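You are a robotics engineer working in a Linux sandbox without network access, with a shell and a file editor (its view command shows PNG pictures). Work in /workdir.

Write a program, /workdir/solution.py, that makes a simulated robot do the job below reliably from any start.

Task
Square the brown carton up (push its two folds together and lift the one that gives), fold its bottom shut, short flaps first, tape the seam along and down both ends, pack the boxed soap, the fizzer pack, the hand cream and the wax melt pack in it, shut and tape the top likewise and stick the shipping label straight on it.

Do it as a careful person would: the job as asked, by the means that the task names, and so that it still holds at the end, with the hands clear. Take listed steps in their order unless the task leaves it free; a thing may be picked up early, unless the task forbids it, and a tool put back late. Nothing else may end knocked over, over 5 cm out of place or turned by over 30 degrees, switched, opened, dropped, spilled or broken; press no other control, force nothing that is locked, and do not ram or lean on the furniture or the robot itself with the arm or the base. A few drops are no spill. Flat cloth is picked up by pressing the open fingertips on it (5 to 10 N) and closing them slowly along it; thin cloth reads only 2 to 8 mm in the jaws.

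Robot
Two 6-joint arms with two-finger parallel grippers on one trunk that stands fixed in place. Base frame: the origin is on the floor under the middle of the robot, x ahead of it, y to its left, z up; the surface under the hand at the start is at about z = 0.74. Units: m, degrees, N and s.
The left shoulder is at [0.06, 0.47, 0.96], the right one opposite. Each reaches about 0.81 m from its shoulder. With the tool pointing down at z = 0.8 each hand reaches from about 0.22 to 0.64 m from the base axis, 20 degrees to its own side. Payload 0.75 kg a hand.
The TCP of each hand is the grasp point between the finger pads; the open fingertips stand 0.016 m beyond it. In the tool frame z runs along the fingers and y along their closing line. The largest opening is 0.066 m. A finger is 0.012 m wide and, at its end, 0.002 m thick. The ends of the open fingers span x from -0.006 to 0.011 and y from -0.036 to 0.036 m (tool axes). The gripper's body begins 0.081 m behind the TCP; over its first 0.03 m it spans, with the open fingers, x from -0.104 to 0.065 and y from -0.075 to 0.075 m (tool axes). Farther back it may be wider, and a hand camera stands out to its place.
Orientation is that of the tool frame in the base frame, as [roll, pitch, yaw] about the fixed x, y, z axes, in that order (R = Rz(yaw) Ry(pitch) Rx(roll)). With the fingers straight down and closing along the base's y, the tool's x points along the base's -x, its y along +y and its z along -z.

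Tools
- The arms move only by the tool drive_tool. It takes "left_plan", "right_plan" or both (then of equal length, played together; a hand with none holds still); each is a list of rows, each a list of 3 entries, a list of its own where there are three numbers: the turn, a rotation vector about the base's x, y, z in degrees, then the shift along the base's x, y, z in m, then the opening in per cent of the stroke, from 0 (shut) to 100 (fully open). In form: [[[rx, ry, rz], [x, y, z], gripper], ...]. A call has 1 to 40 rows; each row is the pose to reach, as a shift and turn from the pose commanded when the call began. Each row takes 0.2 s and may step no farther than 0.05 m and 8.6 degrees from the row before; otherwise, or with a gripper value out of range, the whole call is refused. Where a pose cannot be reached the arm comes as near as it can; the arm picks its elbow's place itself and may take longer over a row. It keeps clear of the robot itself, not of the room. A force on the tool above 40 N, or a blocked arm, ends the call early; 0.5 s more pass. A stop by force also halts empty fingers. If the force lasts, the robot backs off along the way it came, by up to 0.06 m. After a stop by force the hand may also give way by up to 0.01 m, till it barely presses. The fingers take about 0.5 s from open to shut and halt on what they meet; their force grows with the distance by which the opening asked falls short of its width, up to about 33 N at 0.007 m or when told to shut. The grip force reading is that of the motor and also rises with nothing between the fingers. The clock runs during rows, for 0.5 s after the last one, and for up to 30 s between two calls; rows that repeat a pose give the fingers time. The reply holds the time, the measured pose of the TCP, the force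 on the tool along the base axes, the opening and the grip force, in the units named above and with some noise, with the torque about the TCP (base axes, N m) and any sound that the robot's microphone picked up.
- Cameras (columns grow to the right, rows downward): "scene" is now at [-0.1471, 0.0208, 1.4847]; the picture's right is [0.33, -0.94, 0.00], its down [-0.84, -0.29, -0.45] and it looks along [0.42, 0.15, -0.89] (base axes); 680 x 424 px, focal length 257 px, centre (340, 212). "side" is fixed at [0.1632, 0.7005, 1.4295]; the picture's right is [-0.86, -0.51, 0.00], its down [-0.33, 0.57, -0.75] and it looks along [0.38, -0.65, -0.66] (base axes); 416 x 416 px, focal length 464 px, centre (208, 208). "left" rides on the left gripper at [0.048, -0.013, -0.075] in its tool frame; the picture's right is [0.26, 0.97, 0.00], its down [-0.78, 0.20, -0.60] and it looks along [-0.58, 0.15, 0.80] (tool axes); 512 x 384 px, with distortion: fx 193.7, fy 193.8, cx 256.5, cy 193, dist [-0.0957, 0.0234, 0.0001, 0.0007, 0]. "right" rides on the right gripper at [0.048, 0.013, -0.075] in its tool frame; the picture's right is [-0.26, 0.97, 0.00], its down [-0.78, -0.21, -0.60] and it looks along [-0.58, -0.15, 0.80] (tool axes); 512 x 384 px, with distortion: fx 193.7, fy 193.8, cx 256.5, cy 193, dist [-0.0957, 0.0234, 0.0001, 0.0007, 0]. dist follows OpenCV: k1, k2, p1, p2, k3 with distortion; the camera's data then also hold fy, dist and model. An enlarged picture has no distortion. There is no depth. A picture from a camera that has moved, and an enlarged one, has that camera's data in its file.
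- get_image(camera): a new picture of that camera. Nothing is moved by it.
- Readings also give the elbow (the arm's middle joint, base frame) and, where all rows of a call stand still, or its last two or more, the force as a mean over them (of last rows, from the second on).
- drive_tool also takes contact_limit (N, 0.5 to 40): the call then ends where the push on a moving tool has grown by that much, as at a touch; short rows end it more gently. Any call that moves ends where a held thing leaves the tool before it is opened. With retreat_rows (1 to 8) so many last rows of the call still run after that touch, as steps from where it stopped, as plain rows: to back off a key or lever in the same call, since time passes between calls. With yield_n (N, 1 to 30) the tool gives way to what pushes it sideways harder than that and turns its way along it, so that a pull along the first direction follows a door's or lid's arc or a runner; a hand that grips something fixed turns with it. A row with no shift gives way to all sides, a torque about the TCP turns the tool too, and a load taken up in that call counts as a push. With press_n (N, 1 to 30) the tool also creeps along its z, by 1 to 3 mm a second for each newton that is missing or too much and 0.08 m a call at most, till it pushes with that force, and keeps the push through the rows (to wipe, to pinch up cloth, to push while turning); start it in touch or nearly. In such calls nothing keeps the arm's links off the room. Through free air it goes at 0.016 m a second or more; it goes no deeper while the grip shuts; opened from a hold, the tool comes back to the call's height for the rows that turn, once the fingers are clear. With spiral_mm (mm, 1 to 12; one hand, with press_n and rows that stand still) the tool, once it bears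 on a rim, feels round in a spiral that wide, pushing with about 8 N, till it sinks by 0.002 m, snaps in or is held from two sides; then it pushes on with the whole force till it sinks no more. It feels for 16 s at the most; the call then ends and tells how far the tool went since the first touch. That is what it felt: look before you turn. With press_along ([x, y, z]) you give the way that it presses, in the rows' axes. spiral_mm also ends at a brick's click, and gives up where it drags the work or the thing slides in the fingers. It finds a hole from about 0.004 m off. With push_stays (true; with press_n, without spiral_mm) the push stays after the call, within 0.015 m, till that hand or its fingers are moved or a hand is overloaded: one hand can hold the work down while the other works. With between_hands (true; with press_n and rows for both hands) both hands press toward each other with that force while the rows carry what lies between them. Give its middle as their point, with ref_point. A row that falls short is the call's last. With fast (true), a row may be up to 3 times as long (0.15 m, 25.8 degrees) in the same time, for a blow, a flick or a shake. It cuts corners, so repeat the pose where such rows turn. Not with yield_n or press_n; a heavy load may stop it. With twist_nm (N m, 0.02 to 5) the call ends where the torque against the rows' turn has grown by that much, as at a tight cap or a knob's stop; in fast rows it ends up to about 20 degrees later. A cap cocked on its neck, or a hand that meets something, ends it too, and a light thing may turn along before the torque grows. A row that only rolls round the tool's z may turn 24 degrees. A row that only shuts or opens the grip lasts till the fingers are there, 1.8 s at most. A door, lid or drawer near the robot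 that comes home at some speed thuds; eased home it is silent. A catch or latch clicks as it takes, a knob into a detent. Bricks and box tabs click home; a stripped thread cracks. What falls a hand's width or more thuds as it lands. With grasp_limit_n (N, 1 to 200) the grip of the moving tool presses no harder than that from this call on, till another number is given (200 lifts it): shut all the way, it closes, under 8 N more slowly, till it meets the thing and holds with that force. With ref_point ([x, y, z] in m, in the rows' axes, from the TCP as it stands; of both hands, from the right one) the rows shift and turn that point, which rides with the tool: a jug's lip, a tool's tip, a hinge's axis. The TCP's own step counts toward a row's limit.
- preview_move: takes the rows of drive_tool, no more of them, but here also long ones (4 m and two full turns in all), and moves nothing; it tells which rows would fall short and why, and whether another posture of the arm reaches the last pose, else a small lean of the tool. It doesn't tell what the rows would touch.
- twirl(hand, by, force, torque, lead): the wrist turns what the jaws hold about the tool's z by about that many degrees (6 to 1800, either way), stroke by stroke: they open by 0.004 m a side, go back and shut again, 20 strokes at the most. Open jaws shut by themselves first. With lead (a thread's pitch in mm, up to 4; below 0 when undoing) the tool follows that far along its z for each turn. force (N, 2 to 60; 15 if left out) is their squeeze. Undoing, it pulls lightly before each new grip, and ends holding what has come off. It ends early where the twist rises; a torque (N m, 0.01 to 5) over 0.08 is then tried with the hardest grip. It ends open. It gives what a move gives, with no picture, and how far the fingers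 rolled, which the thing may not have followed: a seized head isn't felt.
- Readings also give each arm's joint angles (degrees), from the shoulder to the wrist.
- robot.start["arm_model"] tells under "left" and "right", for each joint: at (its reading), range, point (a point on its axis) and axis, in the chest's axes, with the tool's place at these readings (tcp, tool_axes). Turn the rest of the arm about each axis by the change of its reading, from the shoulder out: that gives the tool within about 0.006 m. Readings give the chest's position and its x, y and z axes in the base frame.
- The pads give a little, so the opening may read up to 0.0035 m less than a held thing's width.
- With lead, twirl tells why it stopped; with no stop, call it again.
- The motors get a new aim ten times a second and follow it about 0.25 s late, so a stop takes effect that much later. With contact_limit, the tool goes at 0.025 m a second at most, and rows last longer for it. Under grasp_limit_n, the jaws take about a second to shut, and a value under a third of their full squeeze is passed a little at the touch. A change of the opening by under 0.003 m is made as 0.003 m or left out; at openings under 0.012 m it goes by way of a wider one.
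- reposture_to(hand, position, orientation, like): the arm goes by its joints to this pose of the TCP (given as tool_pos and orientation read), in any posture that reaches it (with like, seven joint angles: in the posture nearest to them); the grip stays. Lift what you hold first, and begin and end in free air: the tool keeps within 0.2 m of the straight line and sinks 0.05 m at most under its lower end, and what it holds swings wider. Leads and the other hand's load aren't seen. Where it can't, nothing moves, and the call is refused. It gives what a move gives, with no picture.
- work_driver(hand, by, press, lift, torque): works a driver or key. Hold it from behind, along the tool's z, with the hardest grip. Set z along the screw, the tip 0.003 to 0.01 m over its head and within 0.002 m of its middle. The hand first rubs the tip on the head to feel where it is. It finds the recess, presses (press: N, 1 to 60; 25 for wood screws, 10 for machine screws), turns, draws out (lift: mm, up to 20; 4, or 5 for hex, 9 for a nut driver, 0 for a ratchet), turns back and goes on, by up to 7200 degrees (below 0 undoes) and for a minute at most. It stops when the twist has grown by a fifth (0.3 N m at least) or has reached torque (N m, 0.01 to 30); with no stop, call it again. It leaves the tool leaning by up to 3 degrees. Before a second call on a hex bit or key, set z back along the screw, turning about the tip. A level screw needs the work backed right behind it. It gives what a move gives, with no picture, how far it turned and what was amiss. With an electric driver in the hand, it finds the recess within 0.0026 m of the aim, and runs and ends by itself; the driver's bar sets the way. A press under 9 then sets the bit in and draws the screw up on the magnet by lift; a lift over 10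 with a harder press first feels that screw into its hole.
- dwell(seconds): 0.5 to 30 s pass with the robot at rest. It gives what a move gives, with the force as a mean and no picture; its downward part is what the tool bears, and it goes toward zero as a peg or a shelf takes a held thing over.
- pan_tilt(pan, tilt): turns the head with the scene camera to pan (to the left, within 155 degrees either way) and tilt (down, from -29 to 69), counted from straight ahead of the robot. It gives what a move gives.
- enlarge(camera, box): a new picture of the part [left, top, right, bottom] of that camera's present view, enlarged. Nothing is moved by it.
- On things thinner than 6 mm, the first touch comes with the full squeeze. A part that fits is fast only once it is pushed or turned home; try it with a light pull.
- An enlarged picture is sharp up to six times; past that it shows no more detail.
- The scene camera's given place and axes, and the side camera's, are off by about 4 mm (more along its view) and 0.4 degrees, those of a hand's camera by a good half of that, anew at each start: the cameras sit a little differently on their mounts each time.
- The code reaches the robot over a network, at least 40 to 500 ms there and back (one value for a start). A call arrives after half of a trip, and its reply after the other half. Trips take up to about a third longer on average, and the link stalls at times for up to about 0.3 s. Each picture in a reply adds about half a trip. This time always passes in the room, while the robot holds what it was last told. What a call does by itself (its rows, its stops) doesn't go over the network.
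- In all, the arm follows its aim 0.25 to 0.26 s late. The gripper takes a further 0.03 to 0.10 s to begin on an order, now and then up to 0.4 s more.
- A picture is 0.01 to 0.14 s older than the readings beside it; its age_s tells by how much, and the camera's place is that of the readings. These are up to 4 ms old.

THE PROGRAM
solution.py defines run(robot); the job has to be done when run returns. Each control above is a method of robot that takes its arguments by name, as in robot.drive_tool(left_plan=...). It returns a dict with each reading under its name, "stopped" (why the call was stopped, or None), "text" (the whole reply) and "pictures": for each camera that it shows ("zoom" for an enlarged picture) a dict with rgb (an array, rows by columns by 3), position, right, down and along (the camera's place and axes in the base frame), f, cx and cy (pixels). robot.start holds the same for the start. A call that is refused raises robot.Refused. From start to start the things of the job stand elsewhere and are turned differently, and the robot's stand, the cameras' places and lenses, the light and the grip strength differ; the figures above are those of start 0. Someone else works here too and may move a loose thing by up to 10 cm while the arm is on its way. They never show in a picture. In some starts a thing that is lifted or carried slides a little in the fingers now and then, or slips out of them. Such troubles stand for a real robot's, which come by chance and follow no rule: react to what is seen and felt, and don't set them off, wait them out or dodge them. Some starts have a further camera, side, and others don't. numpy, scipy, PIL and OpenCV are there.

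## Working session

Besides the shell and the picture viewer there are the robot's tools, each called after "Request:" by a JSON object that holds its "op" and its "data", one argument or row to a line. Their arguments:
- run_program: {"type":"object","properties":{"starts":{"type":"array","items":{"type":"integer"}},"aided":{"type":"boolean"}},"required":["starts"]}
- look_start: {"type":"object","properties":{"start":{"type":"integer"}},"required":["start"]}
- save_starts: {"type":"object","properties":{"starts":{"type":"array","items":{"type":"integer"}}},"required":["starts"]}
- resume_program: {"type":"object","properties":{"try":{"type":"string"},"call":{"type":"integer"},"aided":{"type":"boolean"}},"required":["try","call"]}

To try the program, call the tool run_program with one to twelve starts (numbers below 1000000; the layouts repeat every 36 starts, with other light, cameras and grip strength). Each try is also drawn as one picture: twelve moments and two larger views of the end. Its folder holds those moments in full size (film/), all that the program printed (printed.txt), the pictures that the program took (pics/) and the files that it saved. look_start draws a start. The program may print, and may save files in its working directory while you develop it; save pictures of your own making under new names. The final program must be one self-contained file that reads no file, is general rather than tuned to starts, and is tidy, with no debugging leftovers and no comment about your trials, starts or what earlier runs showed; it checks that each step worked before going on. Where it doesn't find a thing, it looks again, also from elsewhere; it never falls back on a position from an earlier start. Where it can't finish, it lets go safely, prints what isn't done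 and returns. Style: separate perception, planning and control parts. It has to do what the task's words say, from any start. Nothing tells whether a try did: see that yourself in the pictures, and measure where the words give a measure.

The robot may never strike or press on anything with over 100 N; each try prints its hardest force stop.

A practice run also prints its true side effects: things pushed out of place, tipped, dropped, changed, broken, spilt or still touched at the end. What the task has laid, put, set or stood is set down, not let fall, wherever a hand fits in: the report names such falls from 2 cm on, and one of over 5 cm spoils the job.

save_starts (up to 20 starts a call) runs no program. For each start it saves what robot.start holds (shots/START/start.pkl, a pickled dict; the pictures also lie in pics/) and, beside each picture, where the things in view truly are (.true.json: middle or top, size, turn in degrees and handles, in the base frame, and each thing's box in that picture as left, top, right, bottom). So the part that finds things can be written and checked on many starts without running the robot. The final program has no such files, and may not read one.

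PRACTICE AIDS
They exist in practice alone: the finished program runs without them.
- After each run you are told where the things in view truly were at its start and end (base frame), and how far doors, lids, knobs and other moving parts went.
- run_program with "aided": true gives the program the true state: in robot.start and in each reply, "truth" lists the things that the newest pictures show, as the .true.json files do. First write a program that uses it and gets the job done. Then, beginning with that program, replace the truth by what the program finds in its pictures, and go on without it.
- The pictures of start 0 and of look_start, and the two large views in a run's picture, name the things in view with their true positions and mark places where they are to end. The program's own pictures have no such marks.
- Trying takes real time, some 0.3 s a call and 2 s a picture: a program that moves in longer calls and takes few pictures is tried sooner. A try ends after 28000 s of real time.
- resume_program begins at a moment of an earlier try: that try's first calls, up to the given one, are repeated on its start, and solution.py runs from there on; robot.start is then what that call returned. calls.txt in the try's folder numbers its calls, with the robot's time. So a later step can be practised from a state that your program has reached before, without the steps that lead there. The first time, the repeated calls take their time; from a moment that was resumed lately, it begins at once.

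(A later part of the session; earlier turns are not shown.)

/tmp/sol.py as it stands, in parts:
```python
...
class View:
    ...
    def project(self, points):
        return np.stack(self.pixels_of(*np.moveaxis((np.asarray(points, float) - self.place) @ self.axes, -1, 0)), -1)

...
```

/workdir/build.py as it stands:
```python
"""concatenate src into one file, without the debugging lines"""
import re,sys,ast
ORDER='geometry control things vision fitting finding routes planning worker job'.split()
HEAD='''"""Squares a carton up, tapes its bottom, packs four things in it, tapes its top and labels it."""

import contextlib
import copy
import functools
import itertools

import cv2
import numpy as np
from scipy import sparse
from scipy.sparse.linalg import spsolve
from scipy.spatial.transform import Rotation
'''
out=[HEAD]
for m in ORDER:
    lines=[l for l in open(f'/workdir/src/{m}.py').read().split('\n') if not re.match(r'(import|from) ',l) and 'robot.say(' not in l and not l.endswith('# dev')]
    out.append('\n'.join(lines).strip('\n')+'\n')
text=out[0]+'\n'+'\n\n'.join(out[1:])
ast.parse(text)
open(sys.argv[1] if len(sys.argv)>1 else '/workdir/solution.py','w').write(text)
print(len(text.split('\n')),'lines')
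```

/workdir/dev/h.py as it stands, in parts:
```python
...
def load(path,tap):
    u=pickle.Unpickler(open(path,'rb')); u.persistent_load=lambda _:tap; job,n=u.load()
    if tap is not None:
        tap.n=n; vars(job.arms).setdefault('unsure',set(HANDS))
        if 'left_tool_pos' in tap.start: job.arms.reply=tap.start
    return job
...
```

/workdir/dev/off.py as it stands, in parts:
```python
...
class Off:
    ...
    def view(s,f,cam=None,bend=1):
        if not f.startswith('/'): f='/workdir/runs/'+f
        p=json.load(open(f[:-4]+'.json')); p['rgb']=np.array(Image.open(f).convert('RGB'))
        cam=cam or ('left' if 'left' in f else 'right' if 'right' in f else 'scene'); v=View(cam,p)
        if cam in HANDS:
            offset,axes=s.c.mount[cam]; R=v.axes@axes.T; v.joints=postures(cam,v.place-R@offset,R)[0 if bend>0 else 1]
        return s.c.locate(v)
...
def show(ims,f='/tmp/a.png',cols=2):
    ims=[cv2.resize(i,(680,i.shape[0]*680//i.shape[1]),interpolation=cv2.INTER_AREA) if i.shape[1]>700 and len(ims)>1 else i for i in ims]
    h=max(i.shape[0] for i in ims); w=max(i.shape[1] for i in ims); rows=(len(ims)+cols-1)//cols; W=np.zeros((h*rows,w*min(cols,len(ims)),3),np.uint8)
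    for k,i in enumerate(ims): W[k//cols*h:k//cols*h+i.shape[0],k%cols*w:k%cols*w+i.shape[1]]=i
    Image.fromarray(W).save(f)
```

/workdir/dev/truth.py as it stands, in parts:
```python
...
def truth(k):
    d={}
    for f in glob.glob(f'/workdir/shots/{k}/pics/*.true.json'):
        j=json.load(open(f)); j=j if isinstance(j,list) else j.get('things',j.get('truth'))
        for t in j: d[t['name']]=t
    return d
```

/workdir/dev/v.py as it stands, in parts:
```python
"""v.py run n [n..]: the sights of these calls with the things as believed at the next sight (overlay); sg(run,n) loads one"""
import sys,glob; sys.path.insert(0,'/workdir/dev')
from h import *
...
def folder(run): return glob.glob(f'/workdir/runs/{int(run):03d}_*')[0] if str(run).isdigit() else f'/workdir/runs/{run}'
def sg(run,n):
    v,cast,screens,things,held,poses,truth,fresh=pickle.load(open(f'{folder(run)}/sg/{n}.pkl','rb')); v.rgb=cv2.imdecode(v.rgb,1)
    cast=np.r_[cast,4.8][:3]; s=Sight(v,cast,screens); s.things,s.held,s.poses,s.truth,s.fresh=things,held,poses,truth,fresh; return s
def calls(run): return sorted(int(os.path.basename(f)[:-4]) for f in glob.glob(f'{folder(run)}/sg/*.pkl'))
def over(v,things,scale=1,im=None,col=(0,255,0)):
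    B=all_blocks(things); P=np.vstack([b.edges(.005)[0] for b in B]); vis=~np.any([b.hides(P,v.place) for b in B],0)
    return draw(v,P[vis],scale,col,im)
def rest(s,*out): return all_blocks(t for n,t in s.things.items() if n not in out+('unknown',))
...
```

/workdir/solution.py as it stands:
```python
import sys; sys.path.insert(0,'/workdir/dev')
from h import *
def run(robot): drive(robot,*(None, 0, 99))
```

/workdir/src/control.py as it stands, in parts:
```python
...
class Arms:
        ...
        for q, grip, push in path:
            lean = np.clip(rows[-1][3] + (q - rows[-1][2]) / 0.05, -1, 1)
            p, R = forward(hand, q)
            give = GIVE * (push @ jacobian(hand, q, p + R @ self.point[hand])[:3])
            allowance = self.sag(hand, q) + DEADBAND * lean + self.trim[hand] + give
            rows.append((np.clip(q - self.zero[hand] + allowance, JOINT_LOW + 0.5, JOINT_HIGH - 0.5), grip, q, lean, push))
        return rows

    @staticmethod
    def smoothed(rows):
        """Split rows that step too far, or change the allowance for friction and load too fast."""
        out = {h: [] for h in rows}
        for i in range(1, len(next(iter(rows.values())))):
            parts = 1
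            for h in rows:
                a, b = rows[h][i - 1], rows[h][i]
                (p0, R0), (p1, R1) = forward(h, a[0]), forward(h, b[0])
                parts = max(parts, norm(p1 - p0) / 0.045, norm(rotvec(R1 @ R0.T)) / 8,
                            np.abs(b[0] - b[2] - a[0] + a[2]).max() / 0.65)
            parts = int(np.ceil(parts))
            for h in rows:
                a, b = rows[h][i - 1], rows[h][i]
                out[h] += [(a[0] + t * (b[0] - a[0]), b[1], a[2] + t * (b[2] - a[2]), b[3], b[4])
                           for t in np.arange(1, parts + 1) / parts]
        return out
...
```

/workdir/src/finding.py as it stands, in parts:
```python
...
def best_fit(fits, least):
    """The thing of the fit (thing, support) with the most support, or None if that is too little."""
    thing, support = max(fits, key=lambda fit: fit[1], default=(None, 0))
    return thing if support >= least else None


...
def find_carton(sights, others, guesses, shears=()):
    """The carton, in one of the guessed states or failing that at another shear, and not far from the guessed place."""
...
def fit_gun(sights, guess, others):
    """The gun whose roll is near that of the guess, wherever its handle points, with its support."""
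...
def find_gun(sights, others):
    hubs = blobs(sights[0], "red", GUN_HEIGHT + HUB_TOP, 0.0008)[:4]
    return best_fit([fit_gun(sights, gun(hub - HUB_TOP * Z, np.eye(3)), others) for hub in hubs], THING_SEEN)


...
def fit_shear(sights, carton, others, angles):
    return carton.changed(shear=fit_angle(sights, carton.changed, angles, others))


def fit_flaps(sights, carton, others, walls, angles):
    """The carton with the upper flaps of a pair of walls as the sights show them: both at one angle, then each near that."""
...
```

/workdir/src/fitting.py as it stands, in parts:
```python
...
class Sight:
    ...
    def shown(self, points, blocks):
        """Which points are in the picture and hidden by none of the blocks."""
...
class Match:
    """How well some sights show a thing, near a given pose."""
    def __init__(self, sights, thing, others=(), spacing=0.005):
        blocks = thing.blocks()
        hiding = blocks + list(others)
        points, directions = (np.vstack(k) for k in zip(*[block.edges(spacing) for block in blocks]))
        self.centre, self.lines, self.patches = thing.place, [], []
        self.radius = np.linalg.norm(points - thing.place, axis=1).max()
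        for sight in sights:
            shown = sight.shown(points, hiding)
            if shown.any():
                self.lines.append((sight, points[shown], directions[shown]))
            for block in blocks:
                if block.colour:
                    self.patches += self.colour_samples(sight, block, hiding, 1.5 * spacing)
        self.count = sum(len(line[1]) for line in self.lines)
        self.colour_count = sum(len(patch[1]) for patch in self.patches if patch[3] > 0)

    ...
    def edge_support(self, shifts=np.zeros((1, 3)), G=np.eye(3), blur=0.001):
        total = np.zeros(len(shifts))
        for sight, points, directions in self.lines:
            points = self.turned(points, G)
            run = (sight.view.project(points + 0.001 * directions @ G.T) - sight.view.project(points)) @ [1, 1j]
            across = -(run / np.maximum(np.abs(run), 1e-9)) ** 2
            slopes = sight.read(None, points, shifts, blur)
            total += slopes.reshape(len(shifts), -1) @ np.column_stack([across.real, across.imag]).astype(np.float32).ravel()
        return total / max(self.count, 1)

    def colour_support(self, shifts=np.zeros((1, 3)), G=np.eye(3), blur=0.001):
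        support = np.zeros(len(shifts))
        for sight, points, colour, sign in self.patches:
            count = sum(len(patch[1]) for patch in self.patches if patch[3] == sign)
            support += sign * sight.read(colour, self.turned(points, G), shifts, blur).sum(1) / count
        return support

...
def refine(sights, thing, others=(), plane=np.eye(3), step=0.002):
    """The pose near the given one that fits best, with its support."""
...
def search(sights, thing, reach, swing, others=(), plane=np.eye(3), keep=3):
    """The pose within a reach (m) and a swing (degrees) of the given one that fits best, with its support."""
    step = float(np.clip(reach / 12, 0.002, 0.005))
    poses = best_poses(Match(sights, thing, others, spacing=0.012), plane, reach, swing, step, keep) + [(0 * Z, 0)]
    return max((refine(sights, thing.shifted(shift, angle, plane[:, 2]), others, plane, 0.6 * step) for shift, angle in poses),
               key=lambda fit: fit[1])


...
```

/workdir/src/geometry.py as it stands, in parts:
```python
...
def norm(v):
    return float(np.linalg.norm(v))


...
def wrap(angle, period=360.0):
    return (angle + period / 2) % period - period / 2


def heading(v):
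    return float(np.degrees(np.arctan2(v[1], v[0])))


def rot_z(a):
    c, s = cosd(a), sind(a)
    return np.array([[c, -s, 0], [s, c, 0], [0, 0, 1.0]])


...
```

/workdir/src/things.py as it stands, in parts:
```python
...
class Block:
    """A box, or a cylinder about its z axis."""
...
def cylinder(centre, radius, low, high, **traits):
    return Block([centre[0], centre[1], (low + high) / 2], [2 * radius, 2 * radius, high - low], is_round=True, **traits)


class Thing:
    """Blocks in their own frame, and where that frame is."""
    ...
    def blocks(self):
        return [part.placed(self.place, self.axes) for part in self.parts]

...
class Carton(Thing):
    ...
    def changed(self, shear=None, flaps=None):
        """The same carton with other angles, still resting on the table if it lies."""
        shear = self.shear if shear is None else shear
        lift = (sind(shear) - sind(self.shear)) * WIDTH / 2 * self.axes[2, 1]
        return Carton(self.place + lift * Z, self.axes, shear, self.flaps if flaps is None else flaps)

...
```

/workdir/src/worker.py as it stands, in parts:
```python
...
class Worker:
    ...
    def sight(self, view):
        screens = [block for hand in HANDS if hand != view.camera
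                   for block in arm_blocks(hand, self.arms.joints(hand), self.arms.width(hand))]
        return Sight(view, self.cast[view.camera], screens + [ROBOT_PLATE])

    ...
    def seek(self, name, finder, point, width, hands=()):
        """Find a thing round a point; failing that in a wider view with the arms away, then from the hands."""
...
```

View /tmp/a.png

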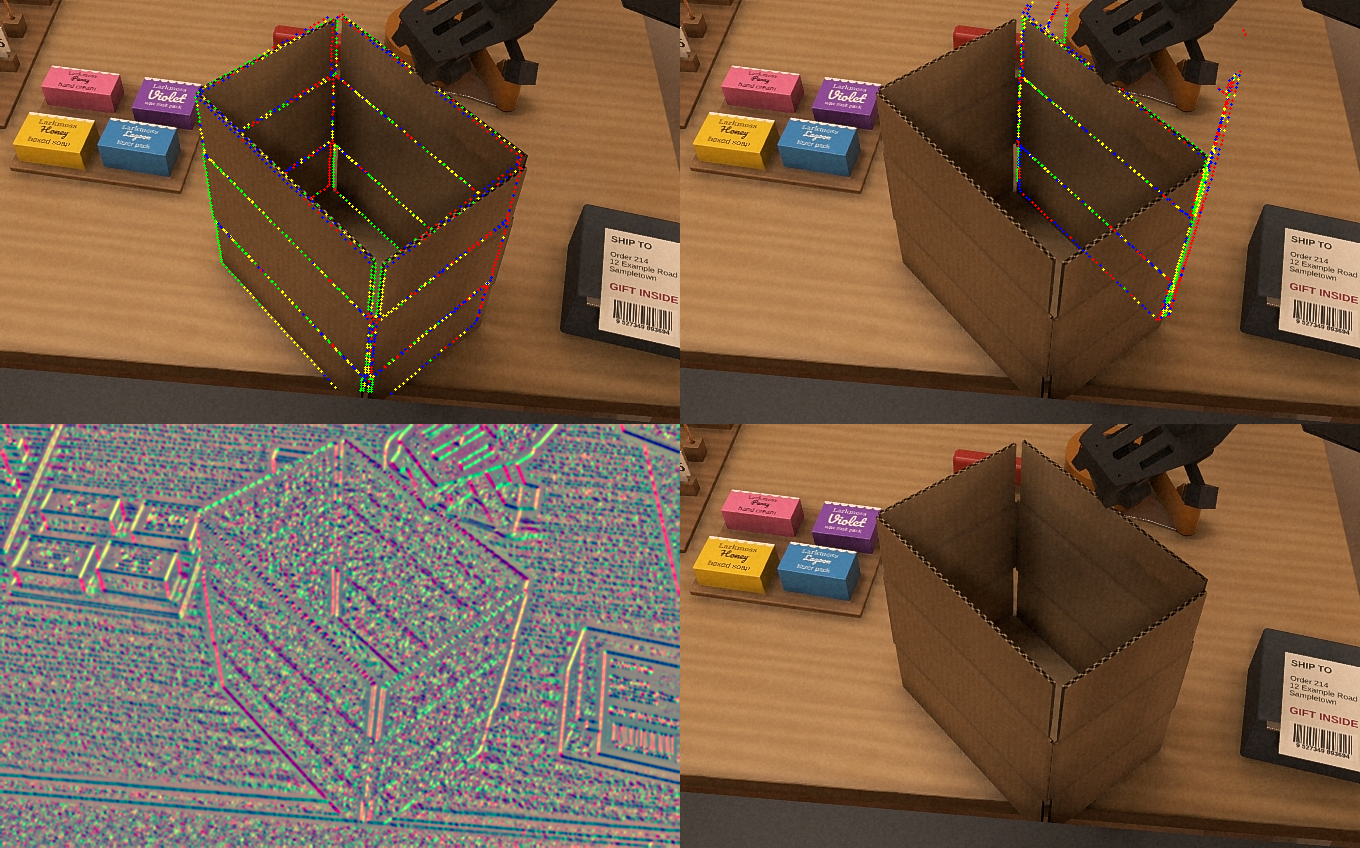

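```bash
cd /workdir; dev/p <<'E'
sub('fitting','''                self.lines.append((sight, points[shown], directions[shown]))
''','''                self.lines.append((sight, points[shown], directions[shown], self.shares(sight.view, points[shown], spacing)))
''')
sub('fitting','self.count = sum(len(line[1]) for line in self.lines)','self.count = sum(line[3].sum() for line in self.lines)')
sub('fitting','''    @staticmethod
    def colour_samples''','''    @staticmethod
    def shares(view, points, spacing):
        """Weights for points on edges, so that those which crowd together in the picture count as one."""
        pixels = view.project(points)
        radius = 1.5 * spacing * view.focal[0] / np.linalg.norm(points - view.place, axis=1)
        return np.minimum(1, 3 / KDTree(pixels).query_ball_point(pixels, radius, return_length=True))

    @staticmethod
    def colour_samples''')
sub('fitting','for sight, points, directions in self.lines:','for sight, points, directions, shares in self.lines:')
sub('fitting','across = -(run /','across = -shares * (run /')
sub('vision','from scipy.sparse.linalg import spsolve\n','from scipy.sparse.linalg import spsolve\nfrom scipy.spatial import KDTree\n')
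sub('/workdir/build.py','from scipy.spatial.transform','from scipy.spatial import KDTree\nfrom scipy.spatial.transform')
E
cat > dev/bench2.py <<'E'
import sys,re; sys.path.insert(0,'/workdir/dev')
from v import *
res=pickle.load(open(sys.argv[1],'rb'))
def polish(s,c,o):
    c=refine([s],c,o)[0]
    if c.shear>10: c=max((refine([s],c.changed(c.shear+d),o,step=.001) for d in(-3,0,3)),key=lambda f:f[1])[0]
    return c
out=[]
for run,n,true,false in res:
    if (run,n)==('082_start1',479): continue
    s=sg(run,n); o=rest(s,'carton'); false=sorted(false,key=lambda c:-Match([s],c,o).edge_support()[0])[:4]
    C=[polish(s,c,o) for c in [true]+false]; C=[C[0]]+[c for c in C[1:] if gap(c,C[0])>.025 or abs(c.shear-C[0].shear)>12]
    M=[Match([s],c,o) for c in C]; out.append((run,n,np.array([(m.edge_support()[0],m.count) for m in M]),np.array([gap(c,C[0]) for c in C])))
pickle.dump(out,open(sys.argv[1]+'3','wb'))
E
cat > dev/bench3.py <<'E'
import pickle,numpy as np
np.set_printoptions(precision=2,suppress=True,linewidth=200)
out=pickle.load(open('/tmp/b1.pkl3','rb'))+pickle.load(open('/tmp/b2.pkl3','rb'))
forms={'mean':lambda F:F[:,0],'sqrt':lambda F:F[:,0]*np.sqrt(F[:,1]/F[:,1].max()),'sum':lambda F:F[:,0]*F[:,1]/F[:,1].max()}
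for k,f in forms.items():
    d=np.array([f(F)[0]-f(F)[1:].max() for _,_,F,_ in out]); print(k,np.sort(d)[:8],np.median(d).round(2),'true',np.percentile([f(F)[0] for _,_,F,_ in out],[0,10,50]),'false',np.percentile([f(F)[1:].max() for _,_,F,_ in out],[50,90,100]))
d=np.array([F[0,0]-F[1:,0].max() for _,_,F,_ in out])
for i in np.argsort(d)[:6]:
    run,n,F,g=out[i]; j=1+F[1:,0].argmax(); print(run,n,F[0],F[j],g[j].round(3))
E
python dev/bench2.py /tmp/b1.pkl & python dev/bench2.py /tmp/b2.pkl; wait; python dev/bench3.py
```

```text
mean [0.05 0.05 0.06 0.08 0.1  0.1  0.1  0.1 ] 0.15 true [0.18 0.27 0.35] false [0.17 0.27 0.35]
sqrt [0.02 0.03 0.06 0.07 0.08 0.08 0.09 0.09] 0.15 true [0.18 0.24 0.33] false [0.17 0.24 0.3 ]
sum [-0.06  0.01  0.01  0.06  0.06  0.06  0.07  0.07] 0.15 true [0.17 0.21 0.32] false [0.17 0.23 0.3 ]
082_start1 288 [  0.18 404.49] [  0.13 379.68] 0.051
086_start9 104 [ 0.4  44.55] [ 0.35 46.39] 0.036
082_start1 105 [  0.23 284.69] [  0.18 354.72] 0.032
086_start2 404 [  0.36 245.79] [  0.28 236.82] 0.032
074_start4 135 [  0.36 420.37] [  0.27 327.68] 0.042
082_start1 247 [ 0.38 23.52] [ 0.28 21.94] 0.087
```

```bash
cd /workdir; grep -E "^\[17[3-7]\]" runs/086_start9/dev.log | cut -c1-150; dev/p <<'E'
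betw('finding','def find_carton(','def fit_gun','''def find_carton(sights, others, guesses, shears=()):
    """The carton, in one of the guessed states and not far from the guessed place; its shear is the best of those given."""
    def fit(guess, reach, swing):
        carton, support = search(sights, guess, reach, swing, others)
        if len(shears):
            carton, support = refine(sights, fit_shear(sights, carton, others, shears), others)
        return carton, support - 0.2 * norm(carton.place - guess.place)

    fits = [fit(guess, *scope) for guess in guesses for scope in ((0.015, 6), (0.12, 24))]
    if max(support for _, support in fits) < CARTON_CLEAR:
        fits += [fit(guess.changed(shear), 0.12, 24) for guess in guesses for shear in shears[::5]]
    return best_fit(fits, CARTON_SEEN)


''')
sub('finding','CARTON_SEEN, THING_SEEN = 0.12,','CARTON_SEEN, THING_SEEN = 0.14,'); sub('finding','CARTON_CLEAR = 0.21','CARTON_CLEAR = 0.24')
betw('worker','            carton = find_carton(sights, others, guesses, shears[::5])','        return self.seek("carton", finder','''            carton = find_carton(sights, others, guesses, shears)
            if carton is None or not walls:
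                return carton
            return refine(sights, fit_flaps(sights, carton, others, walls, angles), others)[0]

''')
ims=[]
a,b=np.array([.0417,.0343,0]),np.array([.1136,-.0534,0])
for run,n in (('086_start9',173),('086_start9',174),('086_start9',144),('086_start9',165),('086_start9',166),('086_start9',141)):
    if n not in calls(run): print('no',n); continue
    s=sg(run,n); g=s.things['gun']; t=s.truth.get('red tape gun'); print(n,fmt(g),t['centre'],t['yaw'],'red tape gun' in s.fresh)
    G=Thing(g.parts+[Block((a+b)/2,(norm(b-a),.001,.048),rot_z(heading(b-a)))],g.place,g.axes)
    ims.append(over(s.view,[G]))
show(ims)
E
```

```text
[174]   fit [0.61] None
[175]   fit [] None
[177]   fit [0.95 0.17] (0.602,0.008,0.769 y-9.6)
[177]  seek gun (0.602,0.008,0.769 y-9.6) | true 
[177]  track gun 148 (0.602,0.008,0.769 y-9.6) | true 
[177]   plan take the tape gun -12 
[177] TROUBLE Traceback (most recent call last):
173 (0.605,0.005,0.769 y-81.6) [0.582, 0.044, 0.769] -82.0 True
174 (0.605,0.005,0.769 y-81.6) [0.582, 0.044, 0.769] -82.0 True
no 144
165 (0.726,-0.120,0.769 y-76.7) [0.702, -0.086, 0.769] -77.0 True
166 (0.726,-0.120,0.769 y-76.7) [0.702, -0.086, 0.769] -77.0 True
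141 (0.714,-0.039,0.769 y-84.6) [0.695, -0.002, 0.769] -85.0 False
```

View /tmp/a.png

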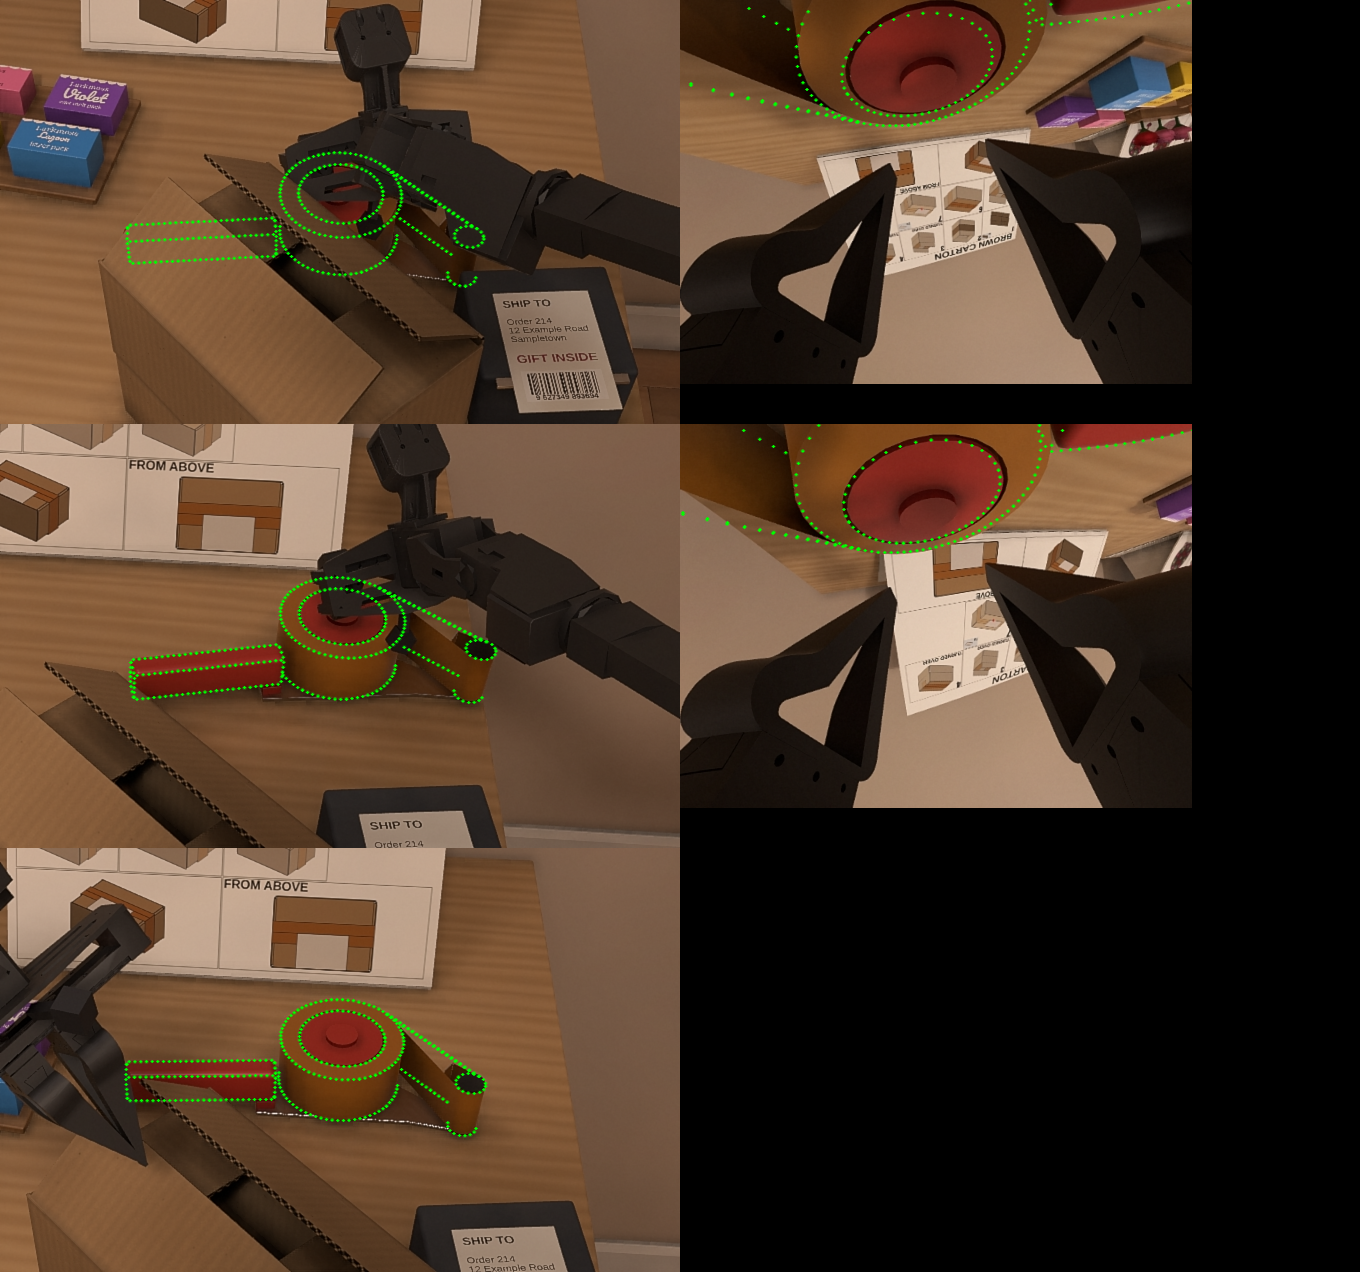

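```bash
cd /workdir; dev/p <<'E'
sub('things','''

def gun(place, axes):
    return Thing(HANDLE + ROLL + [cylinder(ROLLER, ROLLER_RADIUS, -0.025, 0.025)], place, axes)''','''NOSE = [Block((0.075, -0.03, 0), (0.075, 0.001, 0.048), rot_z(-64), "tape"), cylinder(ROLLER, ROLLER_RADIUS, -0.025, 0.025)]


def gun(place, axes):
    return Thing(HANDLE + ROLL + NOSE, place, axes)''')
betw('finding','    def handle_shown','def find_gun','''    def shown(angle):
        match = Match(sights, Thing(HANDLE + NOSE, roll.place, rot_z(angle) @ guess.axes), roll.blocks() + others, 0.012)
        return (match.colour_support()[0] - 0.2) * match.colour_count - 0.03 * abs(angle)

    return search(sights, gun(roll.place, rot_z(max(range(-180, 180, 5), key=shown)) @ guess.axes), 0.006, 8, others, keep=1)


''')
sub('finding','fit_gun(sights, gun(hub - HUB_TOP * Z, np.eye(3)), others)','fit_gun(sights, gun(hub - HUB_TOP * Z, rot_z(-90)), others)')
E
cat > dev/bench4.py <<'E'
import sys,re; sys.path.insert(0,'/workdir/dev')
from v import *
for run in sys.argv[1:]:
    C=calls(run); o=[]
    for l in open(folder(run)+'/dev.log'):
        m=re.match(r'\[(\d+)\]\s+fit .*(,0.769 y|None)',l)
        if not m or int(m[1]) not in C: continue
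        n=int(m[1]); s=sg(run,n); S=[s]
        if 'gun' not in s.things and n>50: continue
        if s.view.camera!='scene' and n-1 in C: S=[sg(run,n-1),s]
        t=next((x.truth['red tape gun'] for x in (sg(run,c) for c in C if c>=n) if 'red tape gun' in x.fresh),None)
        if t is None: continue
        T=gun(np.array(t['centre'])+rot_z(t['yaw'])@np.array([.037,.009,0]),rot_z(t['yaw']))
        if 'gun' in s.things: g,v=fit_gun(S,gun(s.things['gun'].place,s.things['gun'].axes),rest(s,'gun'))
        else: g=find_gun(S,[]); v=Match(S,g).support()[0]
        o.append(f"{n}:{v:.2f}/{norm(g.place-T.place)*1000:.0f}/{wrap(g.yaw-T.yaw):.0f}")
    print(run,' '.join(o),flush=True)
E
python dev/bench4.py 086_start9 086_start2 & python dev/bench4.py 082_start1 082_start9 080_start0 074_start4; wait
```

```text
086_start9 47:0.94/7/0 103:0.56/22/-5 141:0.91/7/0 145:0.93/7/0 148:0.94/7/0 157:0.94/7/0 159:0.94/7/0 162:0.94/7/0 166:0.80/7/0 174:0.69/7/2 175:0.66/9/-1
082_start1 45:0.94/1/0 107:0.20/30/-5 108:0.25/19/-0 110:1.06/1/0 176:0.94/1/0 183:0.82/2/0 191:0.77/1/1 198:0.88/1/0 400:0.95/2/0 404:0.84/2/0 452:0.98/1/0 457:0.80/1/0 465:0.82/1/1
086_start2 47:0.94/10/1 149:0.94/10/1 155:0.76/11/1 163:0.78/11/1 168:0.72/11/1 385:0.92/11/1 390:0.70/12/1 436:0.95/11/1 440:0.87/12/1 448:0.88/11/0
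082_start9 45:0.95/6/1 105:0.53/24/-7 151:0.91/6/1 158:0.76/6/1 164:0.10/62/172 165:0.21/29/-8 173:0.95/7/1 178:0.76/7/1 184:0.15/35/-12 185:0.12/59/-19 193:0.94/6/0 198:0.76/6/0 204:0.09/59/-18 205:0.13/57/-25 213:0.94/7/0 218:0.74/7/0 224:0.07/57/-18 225:0.14/62/-24
080_start0 
074_start4 138:0.91/11/2 142:0.79/10/1 150:0.76/10/2 161:0.75/9/1 251:0.00/48/-8 252:0.87/28/-6
```

```bash
cd /workdir && ls && wc -l src/*.py
```

```text
build.py
dev
dry.py
m.py
pics
runs
shots
solution.py
src
start0
   213 src/control.py
   112 src/finding.py
   179 src/fitting.py
   139 src/geometry.py
   527 src/job.py
   350 src/planning.py
   272 src/routes.py
   228 src/things.py
   207 src/vision.py
   278 src/worker.py
  2505 total
```

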